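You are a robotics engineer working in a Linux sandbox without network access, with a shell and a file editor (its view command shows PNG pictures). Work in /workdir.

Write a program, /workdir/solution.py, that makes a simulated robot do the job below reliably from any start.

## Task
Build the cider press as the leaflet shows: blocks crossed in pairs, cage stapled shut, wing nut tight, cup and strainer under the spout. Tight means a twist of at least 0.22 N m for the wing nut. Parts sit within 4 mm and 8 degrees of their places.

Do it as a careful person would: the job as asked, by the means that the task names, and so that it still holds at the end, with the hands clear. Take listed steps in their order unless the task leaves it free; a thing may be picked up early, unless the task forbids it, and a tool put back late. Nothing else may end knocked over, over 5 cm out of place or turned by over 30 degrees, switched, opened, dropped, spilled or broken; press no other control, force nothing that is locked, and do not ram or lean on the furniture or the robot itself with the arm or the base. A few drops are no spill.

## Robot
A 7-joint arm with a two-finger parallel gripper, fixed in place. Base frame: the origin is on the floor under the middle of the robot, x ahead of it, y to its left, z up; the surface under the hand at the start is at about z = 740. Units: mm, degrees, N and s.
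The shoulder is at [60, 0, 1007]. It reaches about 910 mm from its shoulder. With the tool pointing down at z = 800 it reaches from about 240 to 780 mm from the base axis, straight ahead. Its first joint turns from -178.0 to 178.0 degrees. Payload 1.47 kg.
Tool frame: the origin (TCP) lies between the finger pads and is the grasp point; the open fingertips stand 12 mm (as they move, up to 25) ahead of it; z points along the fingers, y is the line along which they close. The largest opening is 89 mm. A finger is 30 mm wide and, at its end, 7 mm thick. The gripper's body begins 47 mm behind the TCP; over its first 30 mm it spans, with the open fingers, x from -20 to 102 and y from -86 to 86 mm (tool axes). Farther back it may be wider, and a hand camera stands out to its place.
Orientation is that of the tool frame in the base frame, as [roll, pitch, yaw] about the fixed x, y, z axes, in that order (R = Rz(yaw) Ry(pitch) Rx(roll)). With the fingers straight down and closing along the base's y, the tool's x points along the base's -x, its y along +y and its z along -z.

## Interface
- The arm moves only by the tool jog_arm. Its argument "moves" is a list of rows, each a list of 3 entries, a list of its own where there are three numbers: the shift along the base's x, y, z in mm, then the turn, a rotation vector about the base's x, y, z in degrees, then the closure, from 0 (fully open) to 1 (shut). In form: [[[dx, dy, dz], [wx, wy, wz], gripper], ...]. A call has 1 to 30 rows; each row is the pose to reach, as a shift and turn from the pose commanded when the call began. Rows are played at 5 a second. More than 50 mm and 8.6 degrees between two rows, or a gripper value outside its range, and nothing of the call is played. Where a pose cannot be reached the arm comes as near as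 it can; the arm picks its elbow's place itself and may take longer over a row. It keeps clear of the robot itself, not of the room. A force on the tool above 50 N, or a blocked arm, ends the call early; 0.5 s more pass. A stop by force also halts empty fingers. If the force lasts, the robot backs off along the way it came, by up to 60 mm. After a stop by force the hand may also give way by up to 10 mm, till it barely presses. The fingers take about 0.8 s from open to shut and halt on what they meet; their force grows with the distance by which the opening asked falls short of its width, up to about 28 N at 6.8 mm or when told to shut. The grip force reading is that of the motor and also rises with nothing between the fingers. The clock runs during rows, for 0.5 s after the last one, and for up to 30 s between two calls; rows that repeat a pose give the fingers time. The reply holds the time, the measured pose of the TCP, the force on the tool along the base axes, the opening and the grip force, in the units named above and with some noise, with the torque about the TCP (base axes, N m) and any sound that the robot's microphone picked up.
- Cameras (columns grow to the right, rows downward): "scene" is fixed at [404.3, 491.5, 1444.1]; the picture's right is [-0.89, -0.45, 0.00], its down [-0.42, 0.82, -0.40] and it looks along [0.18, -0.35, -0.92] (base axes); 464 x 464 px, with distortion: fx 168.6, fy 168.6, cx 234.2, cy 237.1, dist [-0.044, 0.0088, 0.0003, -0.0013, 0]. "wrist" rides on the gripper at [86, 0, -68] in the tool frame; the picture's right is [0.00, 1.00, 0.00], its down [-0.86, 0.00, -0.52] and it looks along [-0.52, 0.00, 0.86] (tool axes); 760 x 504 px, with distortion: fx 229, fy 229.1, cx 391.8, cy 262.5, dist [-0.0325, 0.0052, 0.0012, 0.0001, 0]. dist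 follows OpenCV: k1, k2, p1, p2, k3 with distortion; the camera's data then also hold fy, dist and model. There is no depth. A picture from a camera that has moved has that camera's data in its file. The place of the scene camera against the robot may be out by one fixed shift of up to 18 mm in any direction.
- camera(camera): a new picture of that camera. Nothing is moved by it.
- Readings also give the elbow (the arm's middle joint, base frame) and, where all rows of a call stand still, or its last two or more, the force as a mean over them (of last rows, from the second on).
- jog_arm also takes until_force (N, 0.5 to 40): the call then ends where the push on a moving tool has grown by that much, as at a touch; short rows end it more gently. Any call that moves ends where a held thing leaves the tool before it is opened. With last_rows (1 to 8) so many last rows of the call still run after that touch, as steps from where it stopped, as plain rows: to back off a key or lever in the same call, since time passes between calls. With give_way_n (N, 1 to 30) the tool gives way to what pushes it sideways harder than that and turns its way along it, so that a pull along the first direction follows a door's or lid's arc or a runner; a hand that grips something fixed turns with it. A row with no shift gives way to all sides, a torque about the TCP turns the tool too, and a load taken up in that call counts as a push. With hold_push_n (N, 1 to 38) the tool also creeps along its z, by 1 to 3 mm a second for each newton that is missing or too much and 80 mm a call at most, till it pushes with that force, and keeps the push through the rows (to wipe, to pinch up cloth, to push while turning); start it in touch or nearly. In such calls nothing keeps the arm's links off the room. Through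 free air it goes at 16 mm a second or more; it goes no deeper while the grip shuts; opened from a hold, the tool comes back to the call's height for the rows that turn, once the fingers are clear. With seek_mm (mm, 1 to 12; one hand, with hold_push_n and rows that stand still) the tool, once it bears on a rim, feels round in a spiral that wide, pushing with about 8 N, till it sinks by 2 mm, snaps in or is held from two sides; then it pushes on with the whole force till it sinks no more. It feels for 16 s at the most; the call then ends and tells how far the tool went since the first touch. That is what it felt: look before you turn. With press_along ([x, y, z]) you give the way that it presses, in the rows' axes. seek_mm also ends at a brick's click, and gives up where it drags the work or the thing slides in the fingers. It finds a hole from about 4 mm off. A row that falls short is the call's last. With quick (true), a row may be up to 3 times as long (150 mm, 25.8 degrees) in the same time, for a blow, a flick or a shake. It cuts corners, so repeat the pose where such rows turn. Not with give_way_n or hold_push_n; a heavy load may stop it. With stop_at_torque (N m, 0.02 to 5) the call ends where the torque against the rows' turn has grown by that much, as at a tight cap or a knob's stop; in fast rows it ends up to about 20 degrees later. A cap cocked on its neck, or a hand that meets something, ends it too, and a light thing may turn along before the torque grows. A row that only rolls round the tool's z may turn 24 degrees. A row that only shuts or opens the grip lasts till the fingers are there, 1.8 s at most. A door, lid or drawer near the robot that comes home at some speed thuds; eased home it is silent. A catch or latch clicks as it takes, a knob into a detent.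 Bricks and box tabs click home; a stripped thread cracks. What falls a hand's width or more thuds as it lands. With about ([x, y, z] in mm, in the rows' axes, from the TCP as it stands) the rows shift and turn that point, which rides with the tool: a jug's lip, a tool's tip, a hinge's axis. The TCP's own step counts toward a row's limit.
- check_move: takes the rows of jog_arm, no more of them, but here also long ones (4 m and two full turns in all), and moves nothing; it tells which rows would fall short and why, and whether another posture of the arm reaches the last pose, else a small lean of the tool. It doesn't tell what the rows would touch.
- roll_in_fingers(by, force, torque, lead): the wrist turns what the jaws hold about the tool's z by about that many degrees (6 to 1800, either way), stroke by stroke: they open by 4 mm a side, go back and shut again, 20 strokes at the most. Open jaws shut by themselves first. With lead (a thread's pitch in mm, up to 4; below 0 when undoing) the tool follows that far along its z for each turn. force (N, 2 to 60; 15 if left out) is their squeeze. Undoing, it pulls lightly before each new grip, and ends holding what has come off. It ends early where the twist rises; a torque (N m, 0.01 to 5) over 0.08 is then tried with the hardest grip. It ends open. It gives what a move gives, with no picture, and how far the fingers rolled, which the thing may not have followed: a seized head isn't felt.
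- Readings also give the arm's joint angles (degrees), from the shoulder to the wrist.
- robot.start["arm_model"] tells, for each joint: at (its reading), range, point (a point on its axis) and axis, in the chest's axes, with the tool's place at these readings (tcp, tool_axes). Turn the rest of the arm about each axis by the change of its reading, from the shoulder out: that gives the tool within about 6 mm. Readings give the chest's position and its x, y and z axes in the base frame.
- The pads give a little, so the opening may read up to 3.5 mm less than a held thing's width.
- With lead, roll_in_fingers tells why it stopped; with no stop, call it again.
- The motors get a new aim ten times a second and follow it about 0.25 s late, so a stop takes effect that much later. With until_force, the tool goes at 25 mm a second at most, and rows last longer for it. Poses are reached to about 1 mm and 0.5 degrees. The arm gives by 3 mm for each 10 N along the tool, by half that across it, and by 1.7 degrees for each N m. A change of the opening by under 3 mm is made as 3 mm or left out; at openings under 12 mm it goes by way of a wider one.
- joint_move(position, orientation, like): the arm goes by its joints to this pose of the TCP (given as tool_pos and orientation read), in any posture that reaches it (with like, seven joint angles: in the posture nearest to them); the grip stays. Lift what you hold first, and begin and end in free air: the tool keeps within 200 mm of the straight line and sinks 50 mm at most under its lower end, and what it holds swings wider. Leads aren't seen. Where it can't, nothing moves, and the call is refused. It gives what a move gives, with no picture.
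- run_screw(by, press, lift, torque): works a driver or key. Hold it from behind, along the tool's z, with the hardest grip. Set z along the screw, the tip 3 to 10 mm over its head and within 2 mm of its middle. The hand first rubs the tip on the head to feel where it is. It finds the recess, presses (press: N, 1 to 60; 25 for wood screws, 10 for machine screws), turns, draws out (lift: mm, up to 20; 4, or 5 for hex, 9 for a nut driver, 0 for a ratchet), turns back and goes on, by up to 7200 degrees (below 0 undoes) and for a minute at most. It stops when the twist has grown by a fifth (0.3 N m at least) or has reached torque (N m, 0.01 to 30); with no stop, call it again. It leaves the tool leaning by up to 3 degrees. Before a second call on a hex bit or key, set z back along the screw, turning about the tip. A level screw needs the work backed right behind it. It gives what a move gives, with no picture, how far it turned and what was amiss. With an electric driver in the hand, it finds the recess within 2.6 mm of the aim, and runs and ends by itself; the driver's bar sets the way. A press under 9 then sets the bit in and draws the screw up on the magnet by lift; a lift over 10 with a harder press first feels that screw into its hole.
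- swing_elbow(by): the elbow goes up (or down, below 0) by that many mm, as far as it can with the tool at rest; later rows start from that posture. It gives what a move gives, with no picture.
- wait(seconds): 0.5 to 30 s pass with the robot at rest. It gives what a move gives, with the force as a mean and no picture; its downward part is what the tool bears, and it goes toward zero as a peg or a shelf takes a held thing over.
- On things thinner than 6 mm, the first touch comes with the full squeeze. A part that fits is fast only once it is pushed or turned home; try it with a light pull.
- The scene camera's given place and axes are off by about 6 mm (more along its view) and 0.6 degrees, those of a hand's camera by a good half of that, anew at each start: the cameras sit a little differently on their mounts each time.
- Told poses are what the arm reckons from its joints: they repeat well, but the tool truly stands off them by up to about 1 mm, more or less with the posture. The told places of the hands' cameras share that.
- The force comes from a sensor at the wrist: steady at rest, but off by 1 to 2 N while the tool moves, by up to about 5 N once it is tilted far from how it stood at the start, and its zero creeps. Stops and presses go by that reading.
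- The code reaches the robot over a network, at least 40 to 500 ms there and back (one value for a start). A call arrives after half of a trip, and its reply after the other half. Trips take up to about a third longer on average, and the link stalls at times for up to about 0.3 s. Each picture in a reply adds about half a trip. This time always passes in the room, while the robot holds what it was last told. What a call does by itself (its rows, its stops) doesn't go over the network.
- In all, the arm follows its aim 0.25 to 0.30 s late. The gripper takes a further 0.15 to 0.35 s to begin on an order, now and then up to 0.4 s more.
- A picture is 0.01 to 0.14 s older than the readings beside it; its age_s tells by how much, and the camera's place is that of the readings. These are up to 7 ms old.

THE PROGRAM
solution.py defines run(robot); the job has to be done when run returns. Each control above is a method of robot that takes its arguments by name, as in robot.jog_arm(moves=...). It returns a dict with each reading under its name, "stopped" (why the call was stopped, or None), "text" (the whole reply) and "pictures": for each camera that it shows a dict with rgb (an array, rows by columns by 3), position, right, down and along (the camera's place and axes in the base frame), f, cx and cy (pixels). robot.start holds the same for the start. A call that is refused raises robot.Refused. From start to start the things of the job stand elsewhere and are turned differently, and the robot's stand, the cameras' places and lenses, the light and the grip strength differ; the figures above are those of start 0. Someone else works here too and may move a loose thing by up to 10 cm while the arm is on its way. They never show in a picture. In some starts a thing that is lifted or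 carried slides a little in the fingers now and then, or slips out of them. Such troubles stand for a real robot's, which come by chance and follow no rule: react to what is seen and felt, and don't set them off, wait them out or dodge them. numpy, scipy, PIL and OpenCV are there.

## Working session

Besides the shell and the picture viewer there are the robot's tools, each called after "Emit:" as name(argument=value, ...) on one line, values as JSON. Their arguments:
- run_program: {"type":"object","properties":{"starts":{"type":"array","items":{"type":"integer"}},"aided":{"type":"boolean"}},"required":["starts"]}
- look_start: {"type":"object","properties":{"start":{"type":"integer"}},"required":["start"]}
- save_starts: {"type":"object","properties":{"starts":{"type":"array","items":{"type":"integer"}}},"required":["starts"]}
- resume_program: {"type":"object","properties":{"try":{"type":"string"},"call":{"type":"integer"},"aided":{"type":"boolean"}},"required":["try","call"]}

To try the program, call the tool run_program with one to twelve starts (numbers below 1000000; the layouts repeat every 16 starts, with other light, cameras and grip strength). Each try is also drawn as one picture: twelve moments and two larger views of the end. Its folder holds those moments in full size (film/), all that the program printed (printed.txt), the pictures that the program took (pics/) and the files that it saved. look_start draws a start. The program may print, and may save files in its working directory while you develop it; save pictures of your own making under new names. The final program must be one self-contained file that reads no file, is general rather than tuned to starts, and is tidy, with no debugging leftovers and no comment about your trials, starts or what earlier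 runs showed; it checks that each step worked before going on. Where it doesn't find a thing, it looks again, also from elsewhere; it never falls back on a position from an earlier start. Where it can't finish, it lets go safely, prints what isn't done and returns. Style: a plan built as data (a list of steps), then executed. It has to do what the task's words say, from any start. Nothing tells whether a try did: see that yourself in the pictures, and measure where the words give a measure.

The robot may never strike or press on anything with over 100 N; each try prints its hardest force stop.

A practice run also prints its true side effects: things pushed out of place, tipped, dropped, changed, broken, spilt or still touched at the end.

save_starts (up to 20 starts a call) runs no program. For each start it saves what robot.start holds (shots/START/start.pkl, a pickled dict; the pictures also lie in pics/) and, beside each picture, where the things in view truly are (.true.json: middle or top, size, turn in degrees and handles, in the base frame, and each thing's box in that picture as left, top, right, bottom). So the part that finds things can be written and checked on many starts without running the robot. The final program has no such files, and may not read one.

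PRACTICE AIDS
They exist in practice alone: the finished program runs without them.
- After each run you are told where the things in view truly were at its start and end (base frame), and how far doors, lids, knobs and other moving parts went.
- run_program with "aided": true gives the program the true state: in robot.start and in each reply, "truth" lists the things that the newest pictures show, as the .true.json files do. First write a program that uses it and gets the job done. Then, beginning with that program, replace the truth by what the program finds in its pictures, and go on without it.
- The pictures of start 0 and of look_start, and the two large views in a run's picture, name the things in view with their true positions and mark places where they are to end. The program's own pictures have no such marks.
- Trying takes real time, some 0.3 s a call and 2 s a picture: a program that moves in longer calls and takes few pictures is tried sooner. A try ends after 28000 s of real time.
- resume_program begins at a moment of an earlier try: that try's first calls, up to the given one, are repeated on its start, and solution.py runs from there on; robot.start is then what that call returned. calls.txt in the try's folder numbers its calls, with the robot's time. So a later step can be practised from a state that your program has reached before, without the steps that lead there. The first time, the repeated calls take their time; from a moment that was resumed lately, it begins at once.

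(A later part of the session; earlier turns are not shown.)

Emit:
run_program(starts=[121,122,123,124,125,126,127,128,129,130,131,132])

```text
start 121: the program ran to its end; ended at 1076 s after 600 calls; force stops 0; side effects: none; picture: runs/042_start121/film.png
truly, at the start (base frame, mm): drain disc middle [353.0, 153.0, 752.0], turned 94.0 degrees; half-moon board middle [373.0, 320.0, 753.0], turned -178.0 degrees; half-moon board middle [646.0, 386.0, 753.0], turned -84.0 degrees; press block middle [478.0, 308.0, 750.0], turned 133.0 degrees; press block middle [455.0, 433.0, 750.0], turned -104.0 degrees; press block middle [731.0, 512.0, 750.0], turned 163.0 degrees; press block middle [303.0, 382.0, 750.0], turned -96.0 degrees; press block middle [469.0, 562.0, 750.0], turned 87.0 degrees; press block middle [520.0, 172.0, 750.0], turned -167.0 degrees; cage half middle [755.0, 32.0, 787.0], turned -167.0 degrees; cage half middle [593.0, -299.0, 787.0], turned -90.0 degrees; cage staple middle [375.0, -433.0, 746.0], turned 58.0 degrees; cage staple middle [434.0, -293.0, 746.0], turned 77.0 degrees; red pressure plate middle [660.0, -526.0, 749.0], turned 83.0 degrees; thrust washer middle [490.0, -399.0, 750.0], turned -122.0 degrees; juice cup middle [663.0, -187.0, 767.0], turned -10.0 degrees
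truly, at the end (base frame, mm): half-moon board middle [510.0, -43.0, 867.0], turned -90.0 degrees; press block middle [511.0, 18.0, 910.0], turned -179.0 degrees; press block middle [511.0, -38.0, 910.0], turned 180.0 degrees; press block middle [538.0, -10.0, 930.0], turned -90.0 degrees; press block middle [482.0, -10.0, 930.0], turned 90.0 degrees; cage half middle [510.0, -52.0, 891.0], turned -90.0 degrees; cage half middle [510.0, 31.0, 891.0], turned 90.0 degrees; cage staple middle [419.0, -10.0, 926.0], turned 90.0 degrees; cage staple middle [600.0, -10.0, 926.0], turned -90.0 degrees; red pressure plate middle [510.0, -10.0, 949.0], turned 53.0 degrees; thrust washer middle [510.0, -10.0, 960.0], turned -121.0 degrees; juice cup middle [510.0, -154.0, 783.0], turned -90.0 degrees; juice strainer middle [510.0, -142.0, 810.0], turned -90.0 degrees; wing nut middle [510.0, -10.0, 980.0], turned -121.0 degrees; washer peg middle [490.0, -399.0, 748.0], turned -122.0 degrees; staple holder middle [630.0, -420.0, 756.0], turned -90.0 degrees
block 1: the block isn't where it was seen
the cider press is built

start 122: the program ran to its end; ended at 1203 s after 627 calls; force stops 0; side effects: none; picture: runs/042_start122/film.png
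truly, at the start (base frame, mm): drain disc middle [278.0, 384.0, 752.0], turned -94.0 degrees; half-moon board middle [358.0, 519.0, 753.0], turned -93.0 degrees; half-moon board middle [520.0, 482.0, 753.0], turned 92.0 degrees; press block middle [316.0, 646.0, 750.0], turned -41.0 degrees; press block middle [217.0, 685.0, 750.0], turned -102.0 degrees; press block middle [240.0, 537.0, 750.0], turned 81.0 degrees; press block middle [406.0, 637.0, 750.0], turned 81.0 degrees; press block middle [572.0, 618.0, 750.0], turned -92.0 degrees; press block middle [660.0, 524.0, 750.0], turned 120.0 degrees; cage half middle [485.0, 326.0, 787.0], turned 76.0 degrees; cage half middle [602.0, 114.0, 787.0], turned -45.0 degrees; cage staple middle [368.0, -340.0, 746.0], turned -53.0 degrees; cage staple middle [515.0, -390.0, 746.0], turned 47.0 degrees; red pressure plate middle [320.0, -210.0, 749.0], turned 152.0 degrees; thrust washer middle [302.0, -317.0, 750.0], turned -93.0 degrees; juice cup middle [254.0, 113.0, 767.0], turned 179.0 degrees
truly, at the end (base frame, mm): half-moon board middle [411.0, 173.0, 867.0], turned 90.0 degrees; half-moon board middle [411.0, 105.0, 867.0], turned -90.0 degrees; press block middle [383.0, 138.0, 890.0], turned -90.0 degrees; press block middle [410.0, 168.0, 910.0], turned 180.0 degrees; press block middle [410.0, 112.0, 910.0], turned 0.0 degrees; press block middle [439.0, 140.0, 930.0], turned -90.0 degrees; press block middle [382.0, 140.0, 930.0], turned 90.0 degrees; cage half middle [410.0, 182.0, 891.0], turned 90.0 degrees; cage half middle [410.0, 99.0, 891.0], turned -90.0 degrees; cage staple middle [501.0, 140.0, 926.0], turned 90.0 degrees; cage staple middle [319.0, 140.0, 926.0], turned 90.0 degrees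; red pressure plate middle [411.0, 140.0, 949.0], turned -172.0 degrees; thrust washer middle [411.0, 139.0, 960.0], turned -63.0 degrees; juice cup middle [409.0, -4.0, 783.0], turned -90.0 degrees; juice strainer middle [409.0, 8.0, 810.0], turned 135.0 degrees; wing nut middle [410.0, 140.0, 980.0], turned 103.0 degrees
the cider press is built

start 123: the program ran to its end; ended at 1162 s after 637 calls; force stops 0; side effects: none; picture: runs/042_start123/film.png
truly, at the start (base frame, mm): drain disc middle [364.0, 224.0, 752.0], turned 167.0 degrees; half-moon board middle [357.0, 356.0, 753.0], turned -91.0 degrees; half-moon board middle [803.0, 246.0, 753.0], turned -82.0 degrees; press block middle [296.0, 571.0, 750.0], turned 77.0 degrees; press block middle [386.0, 445.0, 750.0], turned 14.0 degrees; press block middle [383.0, 541.0, 750.0], turned -146.0 degrees; press block middle [747.0, 436.0, 750.0], turned -97.0 degrees; press block middle [504.0, 510.0, 750.0], turned -84.0 degrees; press block middle [576.0, 417.0, 750.0], turned 81.0 degrees; cage half middle [567.0, 191.0, 787.0], turned 88.0 degrees; cage half middle [664.0, 56.0, 787.0], turned -66.0 degrees; cage staple middle [309.0, -315.0, 746.0], turned 47.0 degrees; cage staple middle [453.0, -428.0, 746.0], turned -145.0 degrees; red pressure plate middle [580.0, -270.0, 749.0], turned -17.0 degrees; thrust washer middle [351.0, -479.0, 750.0], turned -101.0 degrees; juice cup middle [434.0, -313.0, 767.0], turned 134.0 degrees
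truly, at the end (base frame, mm): half-moon board middle [460.0, -44.0, 867.0], turned -90.0 degrees; press block middle [460.0, 18.0, 910.0], turned -180.0 degrees; press block middle [489.0, -10.0, 930.0], turned 90.0 degrees; press block middle [432.0, -10.0, 930.0], turned -90.0 degrees; press block middle [460.0, -37.0, 910.0], turned 0.0 degrees; cage half middle [460.0, 32.0, 891.0], turned 90.0 degrees; cage half middle [460.0, -51.0, 891.0], turned -90.0 degrees; cage staple middle [368.0, -10.0, 926.0], turned 91.0 degrees; cage staple middle [550.0, -9.0, 926.0], turned -90.0 degrees; red pressure plate middle [460.0, -11.0, 949.0], turned -23.0 degrees; thrust washer middle [460.0, -10.0, 960.0], turned -103.0 degrees; juice cup middle [461.0, -154.0, 783.0], turned -90.0 degrees; juice strainer middle [461.0, -143.0, 810.0], turned 1.0 degrees; wing nut middle [460.0, -10.0, 980.0], turned 49.0 degrees; staple holder middle [580.0, -420.0, 756.0], turned -90.0 degrees
the cider press is built

start 124: the program ran to its end; ended at 1177 s after 635 calls; force stops 0; side effects: none; picture: runs/042_start124/film.png
truly, at the start (base frame, mm): drain disc middle [321.0, 447.0, 752.0], turned -47.0 degrees; half-moon board middle [183.0, 409.0, 753.0], turned 45.0 degrees; half-moon board middle [336.0, 765.0, 753.0], turned -14.0 degrees; press block middle [-3.0, 571.0, 750.0], turned 100.0 degrees; press block middle [192.0, 587.0, 750.0], turned -50.0 degrees; press block middle [259.0, 627.0, 750.0], turned -92.0 degrees; press block middle [44.0, 683.0, 750.0], turned 87.0 degrees; press block middle [507.0, 594.0, 750.0], turned -142.0 degrees; press block middle [140.0, 811.0, 750.0], turned 91.0 degrees; cage half middle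 [575.0, 468.0, 787.0], turned -58.0 degrees; cage half middle [654.0, 216.0, 787.0], turned -24.0 degrees; cage staple middle [700.0, -38.0, 746.0], turned -97.0 degrees; cage staple middle [640.0, 364.0, 746.0], turned -122.0 degrees; red pressure plate middle [887.0, -166.0, 749.0], turned -66.0 degrees; thrust washer middle [661.0, -141.0, 750.0], turned -48.0 degrees; juice cup middle [728.0, 95.0, 767.0], turned 119.0 degrees
truly, at the end (base frame, mm): half-moon board middle [451.0, 342.0, 867.0], turned 135.0 degrees; half-moon board middle [497.0, 294.0, 867.0], turned -45.0 degrees; press block middle [455.0, 298.0, 890.0], turned 135.0 degrees; press block middle [455.0, 339.0, 910.0], turned -135.0 degrees; press block middle [494.0, 299.0, 910.0], turned 45.0 degrees; press block middle [455.0, 298.0, 930.0], turned 135.0 degrees; press block middle [493.0, 338.0, 930.0], turned -45.0 degrees; cage half middle [504.0, 288.0, 891.0], turned -45.0 degrees; cage half middle [445.0, 347.0, 891.0], turned 135.0 degrees; cage staple middle [539.0, 382.0, 926.0], turned 135.0 degrees; cage staple middle [410.0, 253.0, 926.0], turned 135.0 degrees; red pressure plate middle [474.0, 319.0, 949.0], turned -6.0 degrees; thrust washer middle [475.0, 317.0, 960.0], turned -49.0 degrees; juice cup middle [576.0, 216.0, 783.0], turned -45.0 degrees; juice strainer middle [568.0, 225.0, 810.0], turned -152.0 degrees; wing nut middle [474.0, 318.0, 980.0], turned 112.0 degrees
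the cider press is built

start 125: the program ran to its end; ended at 1210 s after 649 calls; force stops 0; side effects: none; picture: runs/042_start125/film.png
truly, at the start (base frame, mm): drain disc middle [250.0, 214.0, 752.0], turned 111.0 degrees; half-moon board middle [285.0, 417.0, 753.0], turned 101.0 degrees; half-moon board middle [422.0, 254.0, 753.0], turned 147.0 degrees; press block middle [264.0, 534.0, 750.0], turned 72.0 degrees; press block middle [445.0, 383.0, 750.0], turned 24.0 degrees; press block middle [414.0, 545.0, 750.0], turned -127.0 degrees; press block middle [562.0, 369.0, 750.0], turned 43.0 degrees; press block middle [655.0, 606.0, 750.0], turned -82.0 degrees; press block middle [581.0, 622.0, 750.0], turned 124.0 degrees; cage half middle [562.0, 132.0, 787.0], turned -178.0 degrees; cage half middle [499.0, -220.0, 787.0], turned -89.0 degrees; cage staple middle [268.0, -383.0, 746.0], turned -40.0 degrees; cage staple middle [531.0, -462.0, 746.0], turned 78.0 degrees; red pressure plate middle [367.0, -388.0, 749.0], turned 79.0 degrees; thrust washer middle [254.0, -463.0, 750.0], turned -119.0 degrees; juice cup middle [320.0, -174.0, 767.0], turned 148.0 degrees
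truly, at the end (base frame, mm): half-moon board middle [410.0, 73.0, 867.0], turned 90.0 degrees; half-moon board middle [411.0, 5.0, 867.0], turned -90.0 degrees; press block middle [410.0, 12.0, 910.0], turned 179.0 degrees; press block middle [411.0, 68.0, 910.0], turned 0.0 degrees; press block middle [439.0, 40.0, 930.0], turned 90.0 degrees; press block middle [382.0, 40.0, 930.0], turned 90.0 degrees; cage half middle [409.0, -2.0, 891.0], turned -90.0 degrees; cage half middle [410.0, 82.0, 891.0], turned 90.0 degrees; cage staple middle [500.0, 40.0, 926.0], turned 89.0 degrees; cage staple middle [318.0, 40.0, 926.0], turned 90.0 degrees; red pressure plate middle [409.0, 40.0, 949.0], turned 78.0 degrees; thrust washer middle [410.0, 39.0, 960.0], turned -113.0 degrees; juice cup middle [410.0, -104.0, 783.0], turned -90.0 degrees; juice strainer middle [410.0, -92.0, 810.0], turned 92.0 degrees; wing nut middle [410.0, 40.0, 980.0], turned 57.0 degrees; staple holder middle [530.0, -370.0, 756.0], turned -90.0 degrees
block 1: the block isn't where it was seen
the cider press is built

start 126: the program ran to its end; ended at 1157 s after 635 calls; force stops 0; side effects: none; picture: runs/042_start126/film.png
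truly, at the start (base frame, mm): drain disc middle [352.0, 159.0, 752.0], turned -81.0 degrees; half-moon board middle [286.0, 303.0, 753.0], turned -83.0 degrees; half-moon board middle [568.0, 359.0, 753.0], turned 88.0 degrees; press block middle [432.0, 305.0, 750.0], turned 72.0 degrees; press block middle [352.0, 493.0, 750.0], turned 99.0 degrees; press block middle [257.0, 419.0, 750.0], turned -150.0 degrees; press block middle [433.0, 469.0, 750.0], turned 100.0 degrees; press block middle [662.0, 112.0, 750.0], turned -9.0 degrees; press block middle [723.0, 355.0, 750.0], turned -160.0 degrees; cage half middle [600.0, -78.0, 787.0], turned 23.0 degrees; cage half middle [388.0, -312.0, 787.0], turned -79.0 degrees; cage staple middle [537.0, -542.0, 746.0], turned -2.0 degrees; cage staple middle [419.0, -638.0, 746.0], turned 161.0 degrees; red pressure plate middle [398.0, -498.0, 749.0], turned 82.0 degrees; thrust washer middle [277.0, -560.0, 750.0], turned -61.0 degrees; juice cup middle [235.0, -83.0, 767.0], turned -166.0 degrees
truly, at the end (base frame, mm): half-moon board middle [411.0, -94.0, 867.0], turned -90.0 degrees; press block middle [411.0, -32.0, 910.0], turned -1.0 degrees; press block middle [411.0, -87.0, 910.0], turned 1.0 degrees; press block middle [383.0, -59.0, 930.0], turned -89.0 degrees; press block middle [439.0, -58.0, 930.0], turned 90.0 degrees; cage half middle [411.0, -102.0, 891.0], turned -90.0 degrees; cage half middle [411.0, -19.0, 891.0], turned 90.0 degrees; cage staple middle [502.0, -60.0, 926.0], turned 90.0 degrees; cage staple middle [320.0, -60.0, 926.0], turned -90.0 degrees; red pressure plate middle [411.0, -59.0, 948.0], turned 83.0 degrees; thrust washer middle [411.0, -60.0, 960.0], turned -61.0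 degrees; juice cup middle [410.0, -204.0, 783.0], turned -90.0 degrees; juice strainer middle [410.0, -192.0, 810.0], turned -31.0 degrees; wing nut middle [410.0, -60.0, 980.0], turned -137.0 degrees; staple holder middle [530.0, -470.0, 756.0], turned -90.0 degrees
the cider press is built

start 127: the program ran to its end; ended at 2088 s after 611 calls; force stops 0; side effects: none; picture: runs/042_start127/film.png
truly, at the start (base frame, mm): drain disc middle [463.0, 191.0, 752.0], turned 109.0 degrees; half-moon board middle [469.0, 365.0, 753.0], turned 116.0 degrees; half-moon board middle [611.0, 278.0, 753.0], turned 168.0 degrees; press block middle [363.0, 405.0, 750.0], turned -92.0 degrees; press block middle [410.0, 514.0, 750.0], turned -144.0 degrees; press block middle [298.0, 527.0, 750.0], turned 96.0 degrees; press block middle [524.0, 518.0, 750.0], turned -120.0 degrees; press block middle [639.0, 422.0, 750.0], turned -96.0 degrees; press block middle [726.0, 457.0, 750.0], turned -21.0 degrees; cage half middle [726.0, 39.0, 787.0], turned 173.0 degrees; cage half middle [600.0, -272.0, 787.0], turned -90.0 degrees; cage staple middle [459.0, -556.0, 746.0], turned 62.0 degrees; cage staple middle [673.0, -168.0, 746.0], turned -134.0 degrees; red pressure plate middle [508.0, -388.0, 749.0], turned -65.0 degrees; thrust washer middle [461.0, -489.0, 750.0], turned -106.0 degrees; juice cup middle [371.0, -188.0, 767.0], turned 123.0 degrees
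truly, at the end (base frame, mm): drain disc middle [511.0, -11.0, 856.0], turned -11.0 degrees; half-moon board middle [511.0, 23.0, 867.0], turned 91.0 degrees; half-moon board middle [512.0, -45.0, 867.0], turned -90.0 degrees; press block middle [538.0, -10.0, 890.0], turned 90.0 degrees; press block middle [510.0, 18.0, 910.0], turned -180.0 degrees; press block middle [482.0, -11.0, 890.0], turned -90.0 degrees; press block middle [510.0, -39.0, 910.0], turned -180.0 degrees; press block middle [483.0, -10.0, 930.0], turned 90.0 degrees; press block middle [539.0, -10.0, 930.0], turned -90.0 degrees; cage half middle [897.0, 105.0, 778.0], turned 11.0 degrees; cage half middle [511.0, 32.0, 891.0], turned 90.0 degrees; cage staple middle [459.0, -556.0, 746.0], turned 62.0 degrees; cage staple middle [673.0, -168.0, 746.0], turned -134.0 degrees; red pressure plate middle [508.0, -388.0, 749.0], turned -65.0 degrees; thrust washer middle [461.0, -489.0, 750.0], turned -106.0 degrees; juice cup middle [371.0, -188.0, 767.0], turned 123.0 degrees
half-moon board 1: it slipped out of the fingers
cage half 2: it slipped out of the fingers
cage half 2: there is no safe grip on the cage half
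cage half 2: there is no safe grip on the cage half
cage half 2: there is no safe grip on the cage half
cage half 2: there is no safe grip on the cage half
cage half 2: there is no safe grip on the cage half
cage half 2: there is no safe grip on the cage half
cage half 2: there is no safe grip on the cage half
cage half 2: there is no safe grip on the cage half
cage half 2: there is no safe grip on the cage half
cage half 2: there is no safe grip on the cage half
cage half 2: there is no safe grip on the cage half
cage half 2: there is no safe grip on the cage half
cage half 2: there is no safe grip on the cage half
cage half 2: there is no safe grip on the cage half
cage half 2: there is no safe grip on the cage half
cage half 2: there is no safe grip on the cage half
cage half 2: there is no safe grip on the cage half
cage half 2: there is no safe grip on the cage half
cage half 2: there is no safe grip on the cage half
cage half 2: there is no safe grip on the cage half
cage half 2: there is no safe grip on the cage half
cage half 2: there is no safe grip on the cage half
cage half 2: there is no safe grip on the cage half
cage half 2: there is no safe grip on the cage half
cage half 2: there is no safe grip on the cage half
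cage half 2: there is no safe grip on the cage half
cage half 2: there is no safe grip on the cage half
cage half 2: there is no safe grip on the cage half
cage half 2: there is no safe grip on the cage half
cage half 2: there is no safe grip on the cage half
cage half 2: there is no safe grip on the cage half
cage half 2: there is no safe grip on the cage half
cage half 2: there is no safe grip on the cage half
cage half 2: there is no safe grip on the cage half
cage half 2: there is no safe grip on the cage half
cage half 2: there is no safe grip on the cage half
cage half 2: there is no safe grip on the cage half
cage half 2: there is no safe grip on the cage half
cage half 2: there is no safe grip on the cage half
not done: cage half 2, staple 1, staple 2, pressure plate, washer, wing nut, wing nut tight, cup, strainer

start 128: the program ran to its end; ended at 1238 s after 611 calls; force stops 0; side effects: none; picture: runs/042_start128/film.png
truly, at the start (base frame, mm): drain disc middle [372.0, 309.0, 752.0], turned -131.0 degrees; half-moon board middle [335.0, 476.0, 753.0], turned -71.0 degrees; half-moon board middle [620.0, 414.0, 753.0], turned -69.0 degrees; press block middle [312.0, 597.0, 750.0], turned -106.0 degrees; press block middle [610.0, 553.0, 750.0], turned 90.0 degrees; press block middle [532.0, 255.0, 750.0], turned 117.0 degrees; press block middle [480.0, 608.0, 750.0], turned -95.0 degrees; press block middle [556.0, 605.0, 750.0], turned -100.0 degrees; press block middle [421.0, 597.0, 750.0], turned -108.0 degrees; cage half middle [671.0, 176.0, 787.0], turned -32.0 degrees; cage half middle [502.0, -143.0, 787.0], turned -77.0 degrees; cage staple middle [622.0, 20.0, 746.0], turned -90.0 degrees; cage staple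 middle [422.0, -407.0, 746.0], turned 127.0 degrees; red pressure plate middle [371.0, -278.0, 749.0], turned 67.0 degrees; thrust washer middle [304.0, -382.0, 750.0], turned -106.0 degrees; juice cup middle [342.0, -155.0, 767.0], turned -73.0 degrees
truly, at the end (base frame, mm): half-moon board middle [459.0, 57.0, 867.0], turned -90.0 degrees; press block middle [432.0, 89.0, 930.0], turned 90.0 degrees; press block middle [460.0, 62.0, 910.0], turned 179.0 degrees; press block middle [488.0, 89.0, 930.0], turned -90.0 degrees; press block middle [460.0, 118.0, 910.0], turned 179.0 degrees; cage half middle [462.0, 48.0, 891.0], turned -90.0 degrees; cage half middle [461.0, 132.0, 891.0], turned 90.0 degrees; cage staple middle [370.0, 89.0, 926.0], turned 90.0 degrees; cage staple middle [553.0, 90.0, 926.0], turned 90.0 degrees; red pressure plate middle [460.0, 89.0, 949.0], turned 67.0 degrees; thrust washer middle [459.0, 89.0, 960.0], turned -108.0 degrees; juice cup middle [460.0, -53.0, 783.0], turned -90.0 degrees; juice strainer middle [461.0, -42.0, 810.0], turned -74.0 degrees; wing nut middle [460.0, 90.0, 980.0], turned 59.0 degrees; staple holder middle [579.0, -320.0, 756.0], turned -90.0 degrees; cider press leaflet middle [774.0, -255.0, 873.0], turned -90.0 degrees
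the cider press is built

start 129: the program ran to its end; ended at 1425 s after 741 calls; force stops 0; side effects: none; picture: runs/042_start129/film.png
truly, at the start (base frame, mm): drain disc middle [272.0, 129.0, 752.0], turned -13.0 degrees; half-moon board middle [279.0, 286.0, 753.0], turned -88.0 degrees; half-moon board middle [463.0, 490.0, 753.0], turned 130.0 degrees; press block middle [482.0, 367.0, 750.0], turned -26.0 degrees; press block middle [295.0, 508.0, 750.0], turned -2.0 degrees; press block middle [276.0, 412.0, 750.0], turned -179.0 degrees; press block middle [519.0, 147.0, 750.0], turned -18.0 degrees; press block middle [706.0, 310.0, 750.0], turned -3.0 degrees; press block middle [707.0, 161.0, 750.0], turned -166.0 degrees; cage half middle [583.0, -61.0, 787.0], turned 7.0 degrees; cage half middle [343.0, -310.0, 787.0], turned 81.0 degrees; cage staple middle [397.0, -522.0, 746.0], turned -135.0 degrees; cage staple middle [565.0, -389.0, 746.0], turned 120.0 degrees; red pressure plate middle [527.0, -581.0, 749.0], turned 40.0 degrees; thrust washer middle [297.0, -582.0, 750.0], turned -121.0 degrees; juice cup middle [255.0, -135.0, 767.0], turned 142.0 degrees
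truly, at the end (base frame, mm): half-moon board middle [411.0, -94.0, 867.0], turned -90.0 degrees; press block middle [409.0, -89.0, 910.0], turned -2.0 degrees; press block middle [411.0, -33.0, 910.0], turned -2.0 degrees; press block middle [438.0, -62.0, 930.0], turned -93.0 degrees; press block middle [382.0, -60.0, 930.0], turned 88.0 degrees; cage half middle [411.0, -18.0, 891.0], turned 91.0 degrees; cage half middle [411.0, -101.0, 891.0], turned -90.0 degrees; cage staple middle [502.0, -59.0, 926.0], turned 90.0 degrees; cage staple middle [320.0, -60.0, 926.0], turned -90.0 degrees; red pressure plate middle [409.0, -61.0, 948.0], turned 7.0 degrees; thrust washer middle [410.0, -60.0, 960.0], turned -115.0 degrees; juice cup middle [410.0, -205.0, 783.0], turned -90.0 degrees; juice strainer middle [409.0, -194.0, 810.0], turned -87.0 degrees; wing nut middle [410.0, -60.0, 980.0], turned 40.0 degrees; staple holder middle [530.0, -470.0, 756.0], turned -90.0 degrees
staple 1: it slipped out of the fingers
strainer: it slipped out of the fingers
the cider press is built

start 130: the program ran to its end; ended at 1282 s after 649 calls; force stops 0; side effects: none; picture: runs/042_start130/film.png
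truly, at the start (base frame, mm): drain disc middle [299.0, 283.0, 752.0], turned -154.0 degrees; half-moon board middle [494.0, 277.0, 753.0], turned 46.0 degrees; half-moon board middle [674.0, 545.0, 753.0], turned -151.0 degrees; press block middle [341.0, 470.0, 750.0], turned -89.0 degrees; press block middle [285.0, 547.0, 750.0], turned 83.0 degrees; press block middle [469.0, 466.0, 750.0], turned 153.0 degrees; press block middle [373.0, 656.0, 750.0], turned 32.0 degrees; press block middle [479.0, 567.0, 750.0], turned 4.0 degrees; press block middle [633.0, 378.0, 750.0], turned -175.0 degrees; cage half middle [683.0, 264.0, 787.0], turned 76.0 degrees; cage half middle [528.0, -160.0, 787.0], turned 109.0 degrees; cage staple middle [650.0, 35.0, 746.0], turned 141.0 degrees; cage staple middle [471.0, -403.0, 746.0], turned -178.0 degrees; red pressure plate middle [359.0, -312.0, 749.0], turned -178.0 degrees; thrust washer middle [389.0, -448.0, 750.0], turned -68.0 degrees; juice cup middle [319.0, 41.0, 767.0], turned 15.0 degrees
truly, at the end (base frame, mm): half-moon board middle [460.0, 56.0, 867.0], turned -91.0 degrees; press block middle [460.0, 118.0, 910.0], turned 180.0 degrees; press block middle [488.0, 89.0, 930.0], turned 90.0 degrees; press block middle [433.0, 90.0, 930.0], turned 90.0 degrees; press block middle [460.0, 62.0, 910.0], turned -180.0 degrees; cage half middle [460.0, 48.0, 891.0], turned -90.0 degrees; cage half middle [460.0, 132.0, 891.0], turned 90.0 degrees; cage staple middle [369.0, 90.0, 926.0], turned 90.0 degrees; cage staple middle [550.0, 90.0, 926.0], turned 90.0 degrees; red pressure plate middle [460.0, 90.0, 949.0], turned -178.0 degrees; thrust washer middle [460.0, 89.0, 960.0], turned -68.0 degrees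; juice cup middle [460.0, -53.0, 783.0], turned -90.0 degrees; juice strainer middle [460.0, -42.0, 810.0], turned -95.0 degrees; wing nut middle [460.0, 90.0, 980.0], turned 53.0 degrees; staple holder middle [579.0, -320.0, 756.0], turned -90.0 degrees
half-moon board 2: the grip on the half-moon board failed
the cider press is built

start 131: the program ran to its end; ended at 1217 s after 645 calls; force stops 0; side effects: none; picture: runs/042_start131/film.png
truly, at the start (base frame, mm): drain disc middle [293.0, 224.0, 752.0], turned 19.0 degrees; half-moon board middle [283.0, 392.0, 753.0], turned -94.0 degrees; half-moon board middle [471.0, 368.0, 753.0], turned 130.0 degrees; press block middle [247.0, 520.0, 750.0], turned -108.0 degrees; press block middle [303.0, 613.0, 750.0], turned -89.0 degrees; press block middle [345.0, 498.0, 750.0], turned -37.0 degrees; press block middle [591.0, 557.0, 750.0], turned 32.0 degrees; press block middle [503.0, 560.0, 750.0], turned -85.0 degrees; press block middle [687.0, 392.0, 750.0], turned 100.0 degrees; cage half middle [662.0, 184.0, 787.0], turned -25.0 degrees; cage half middle [494.0, -190.0, 787.0], turned -69.0 degrees; cage staple middle [238.0, -500.0, 746.0], turned 26.0 degrees; cage staple middle [421.0, -491.0, 746.0], turned 108.0 degrees; red pressure plate middle [402.0, -354.0, 749.0], turned 103.0 degrees; thrust washer middle [242.0, -435.0, 750.0], turned -119.0 degrees; juice cup middle [309.0, -224.0, 767.0], turned -138.0 degrees
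truly, at the end (base frame, mm): half-moon board middle [411.0, 5.0, 867.0], turned -90.0 degrees; press block middle [413.0, 68.0, 910.0], turned 180.0 degrees; press block middle [438.0, 40.0, 930.0], turned 90.0 degrees; press block middle [412.0, 12.0, 910.0], turned -180.0 degrees; press block middle [383.0, 40.0, 930.0], turned 90.0 degrees; cage half middle [410.0, -2.0, 891.0], turned -90.0 degrees; cage half middle [410.0, 81.0, 891.0], turned 90.0 degrees; cage staple middle [500.0, 40.0, 926.0], turned 89.0 degrees; cage staple middle [318.0, 39.0, 926.0], turned 90.0 degrees; red pressure plate middle [410.0, 40.0, 949.0], turned 103.0 degrees; thrust washer middle [409.0, 40.0, 960.0], turned 158.0 degrees; juice cup middle [410.0, -104.0, 783.0], turned -90.0 degrees; juice strainer middle [410.0, -92.0, 810.0], turned 84.0 degrees; wing nut middle [410.0, 40.0, 980.0], turned -130.0 degrees; staple holder middle [529.0, -370.0, 756.0], turned -90.0 degrees
washer: it slipped out of the fingers
the cider press is built

start 132: the program ran to its end; ended at 1416 s after 635 calls; force stops 0; side effects: none; picture: runs/042_start132/film.png
truly, at the start (base frame, mm): drain disc middle [323.0, 186.0, 752.0], turned -85.0 degrees; half-moon board middle [590.0, 499.0, 753.0], turned -72.0 degrees; half-moon board middle [478.0, 298.0, 753.0], turned -144.0 degrees; press block middle [339.0, 363.0, 750.0], turned -97.0 degrees; press block middle [291.0, 490.0, 750.0], turned -108.0 degrees; press block middle [374.0, 541.0, 750.0], turned -82.0 degrees; press block middle [424.0, 495.0, 750.0], turned -95.0 degrees; press block middle [658.0, 285.0, 750.0], turned -12.0 degrees; press block middle [805.0, 285.0, 750.0], turned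 146.0 degrees; cage half middle [699.0, 31.0, 787.0], turned 87.0 degrees; cage half middle [594.0, -187.0, 787.0], turned -43.0 degrees; cage staple middle [470.0, -408.0, 746.0], turned -73.0 degrees; cage staple middle [479.0, -336.0, 746.0], turned 99.0 degrees; red pressure plate middle [291.0, -366.0, 749.0], turned 38.0 degrees; thrust washer middle [394.0, -364.0, 750.0], turned -100.0 degrees; juice cup middle [406.0, -219.0, 768.0], turned 83.0 degrees
truly, at the end (base frame, mm): half-moon board middle [461.0, -44.0, 867.0], turned -90.0 degrees; half-moon board middle [461.0, 24.0, 867.0], turned 91.0 degrees; press block middle [460.0, -39.0, 910.0], turned -180.0 degrees; press block middle [461.0, 17.0, 910.0], turned 0.0 degrees; press block middle [432.0, -11.0, 930.0], turned -90.0 degrees; press block middle [488.0, -11.0, 930.0], turned -90.0 degrees; cage half middle [460.0, -51.0, 891.0], turned -90.0 degrees; cage half middle [461.0, 32.0, 891.0], turned 90.0 degrees; cage staple middle [370.0, -9.0, 926.0], turned 89.0 degrees; cage staple middle [551.0, -10.0, 926.0], turned -91.0 degrees; red pressure plate middle [460.0, -11.0, 949.0], turned 39.0 degrees; thrust washer middle [460.0, -11.0, 960.0], turned -102.0 degrees; juice cup middle [461.0, -154.0, 783.0], turned -89.0 degrees; juice strainer middle [461.0, -141.0, 810.0], turned -159.0 degrees; wing nut middle [460.0, -10.0, 980.0], turned 66.0 degrees; washer peg middle [394.0, -364.0, 748.0], turned -100.0 degrees
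block 3: it slipped out of the fingers
block 5: it slipped out of the fingers
the cider press is built
```

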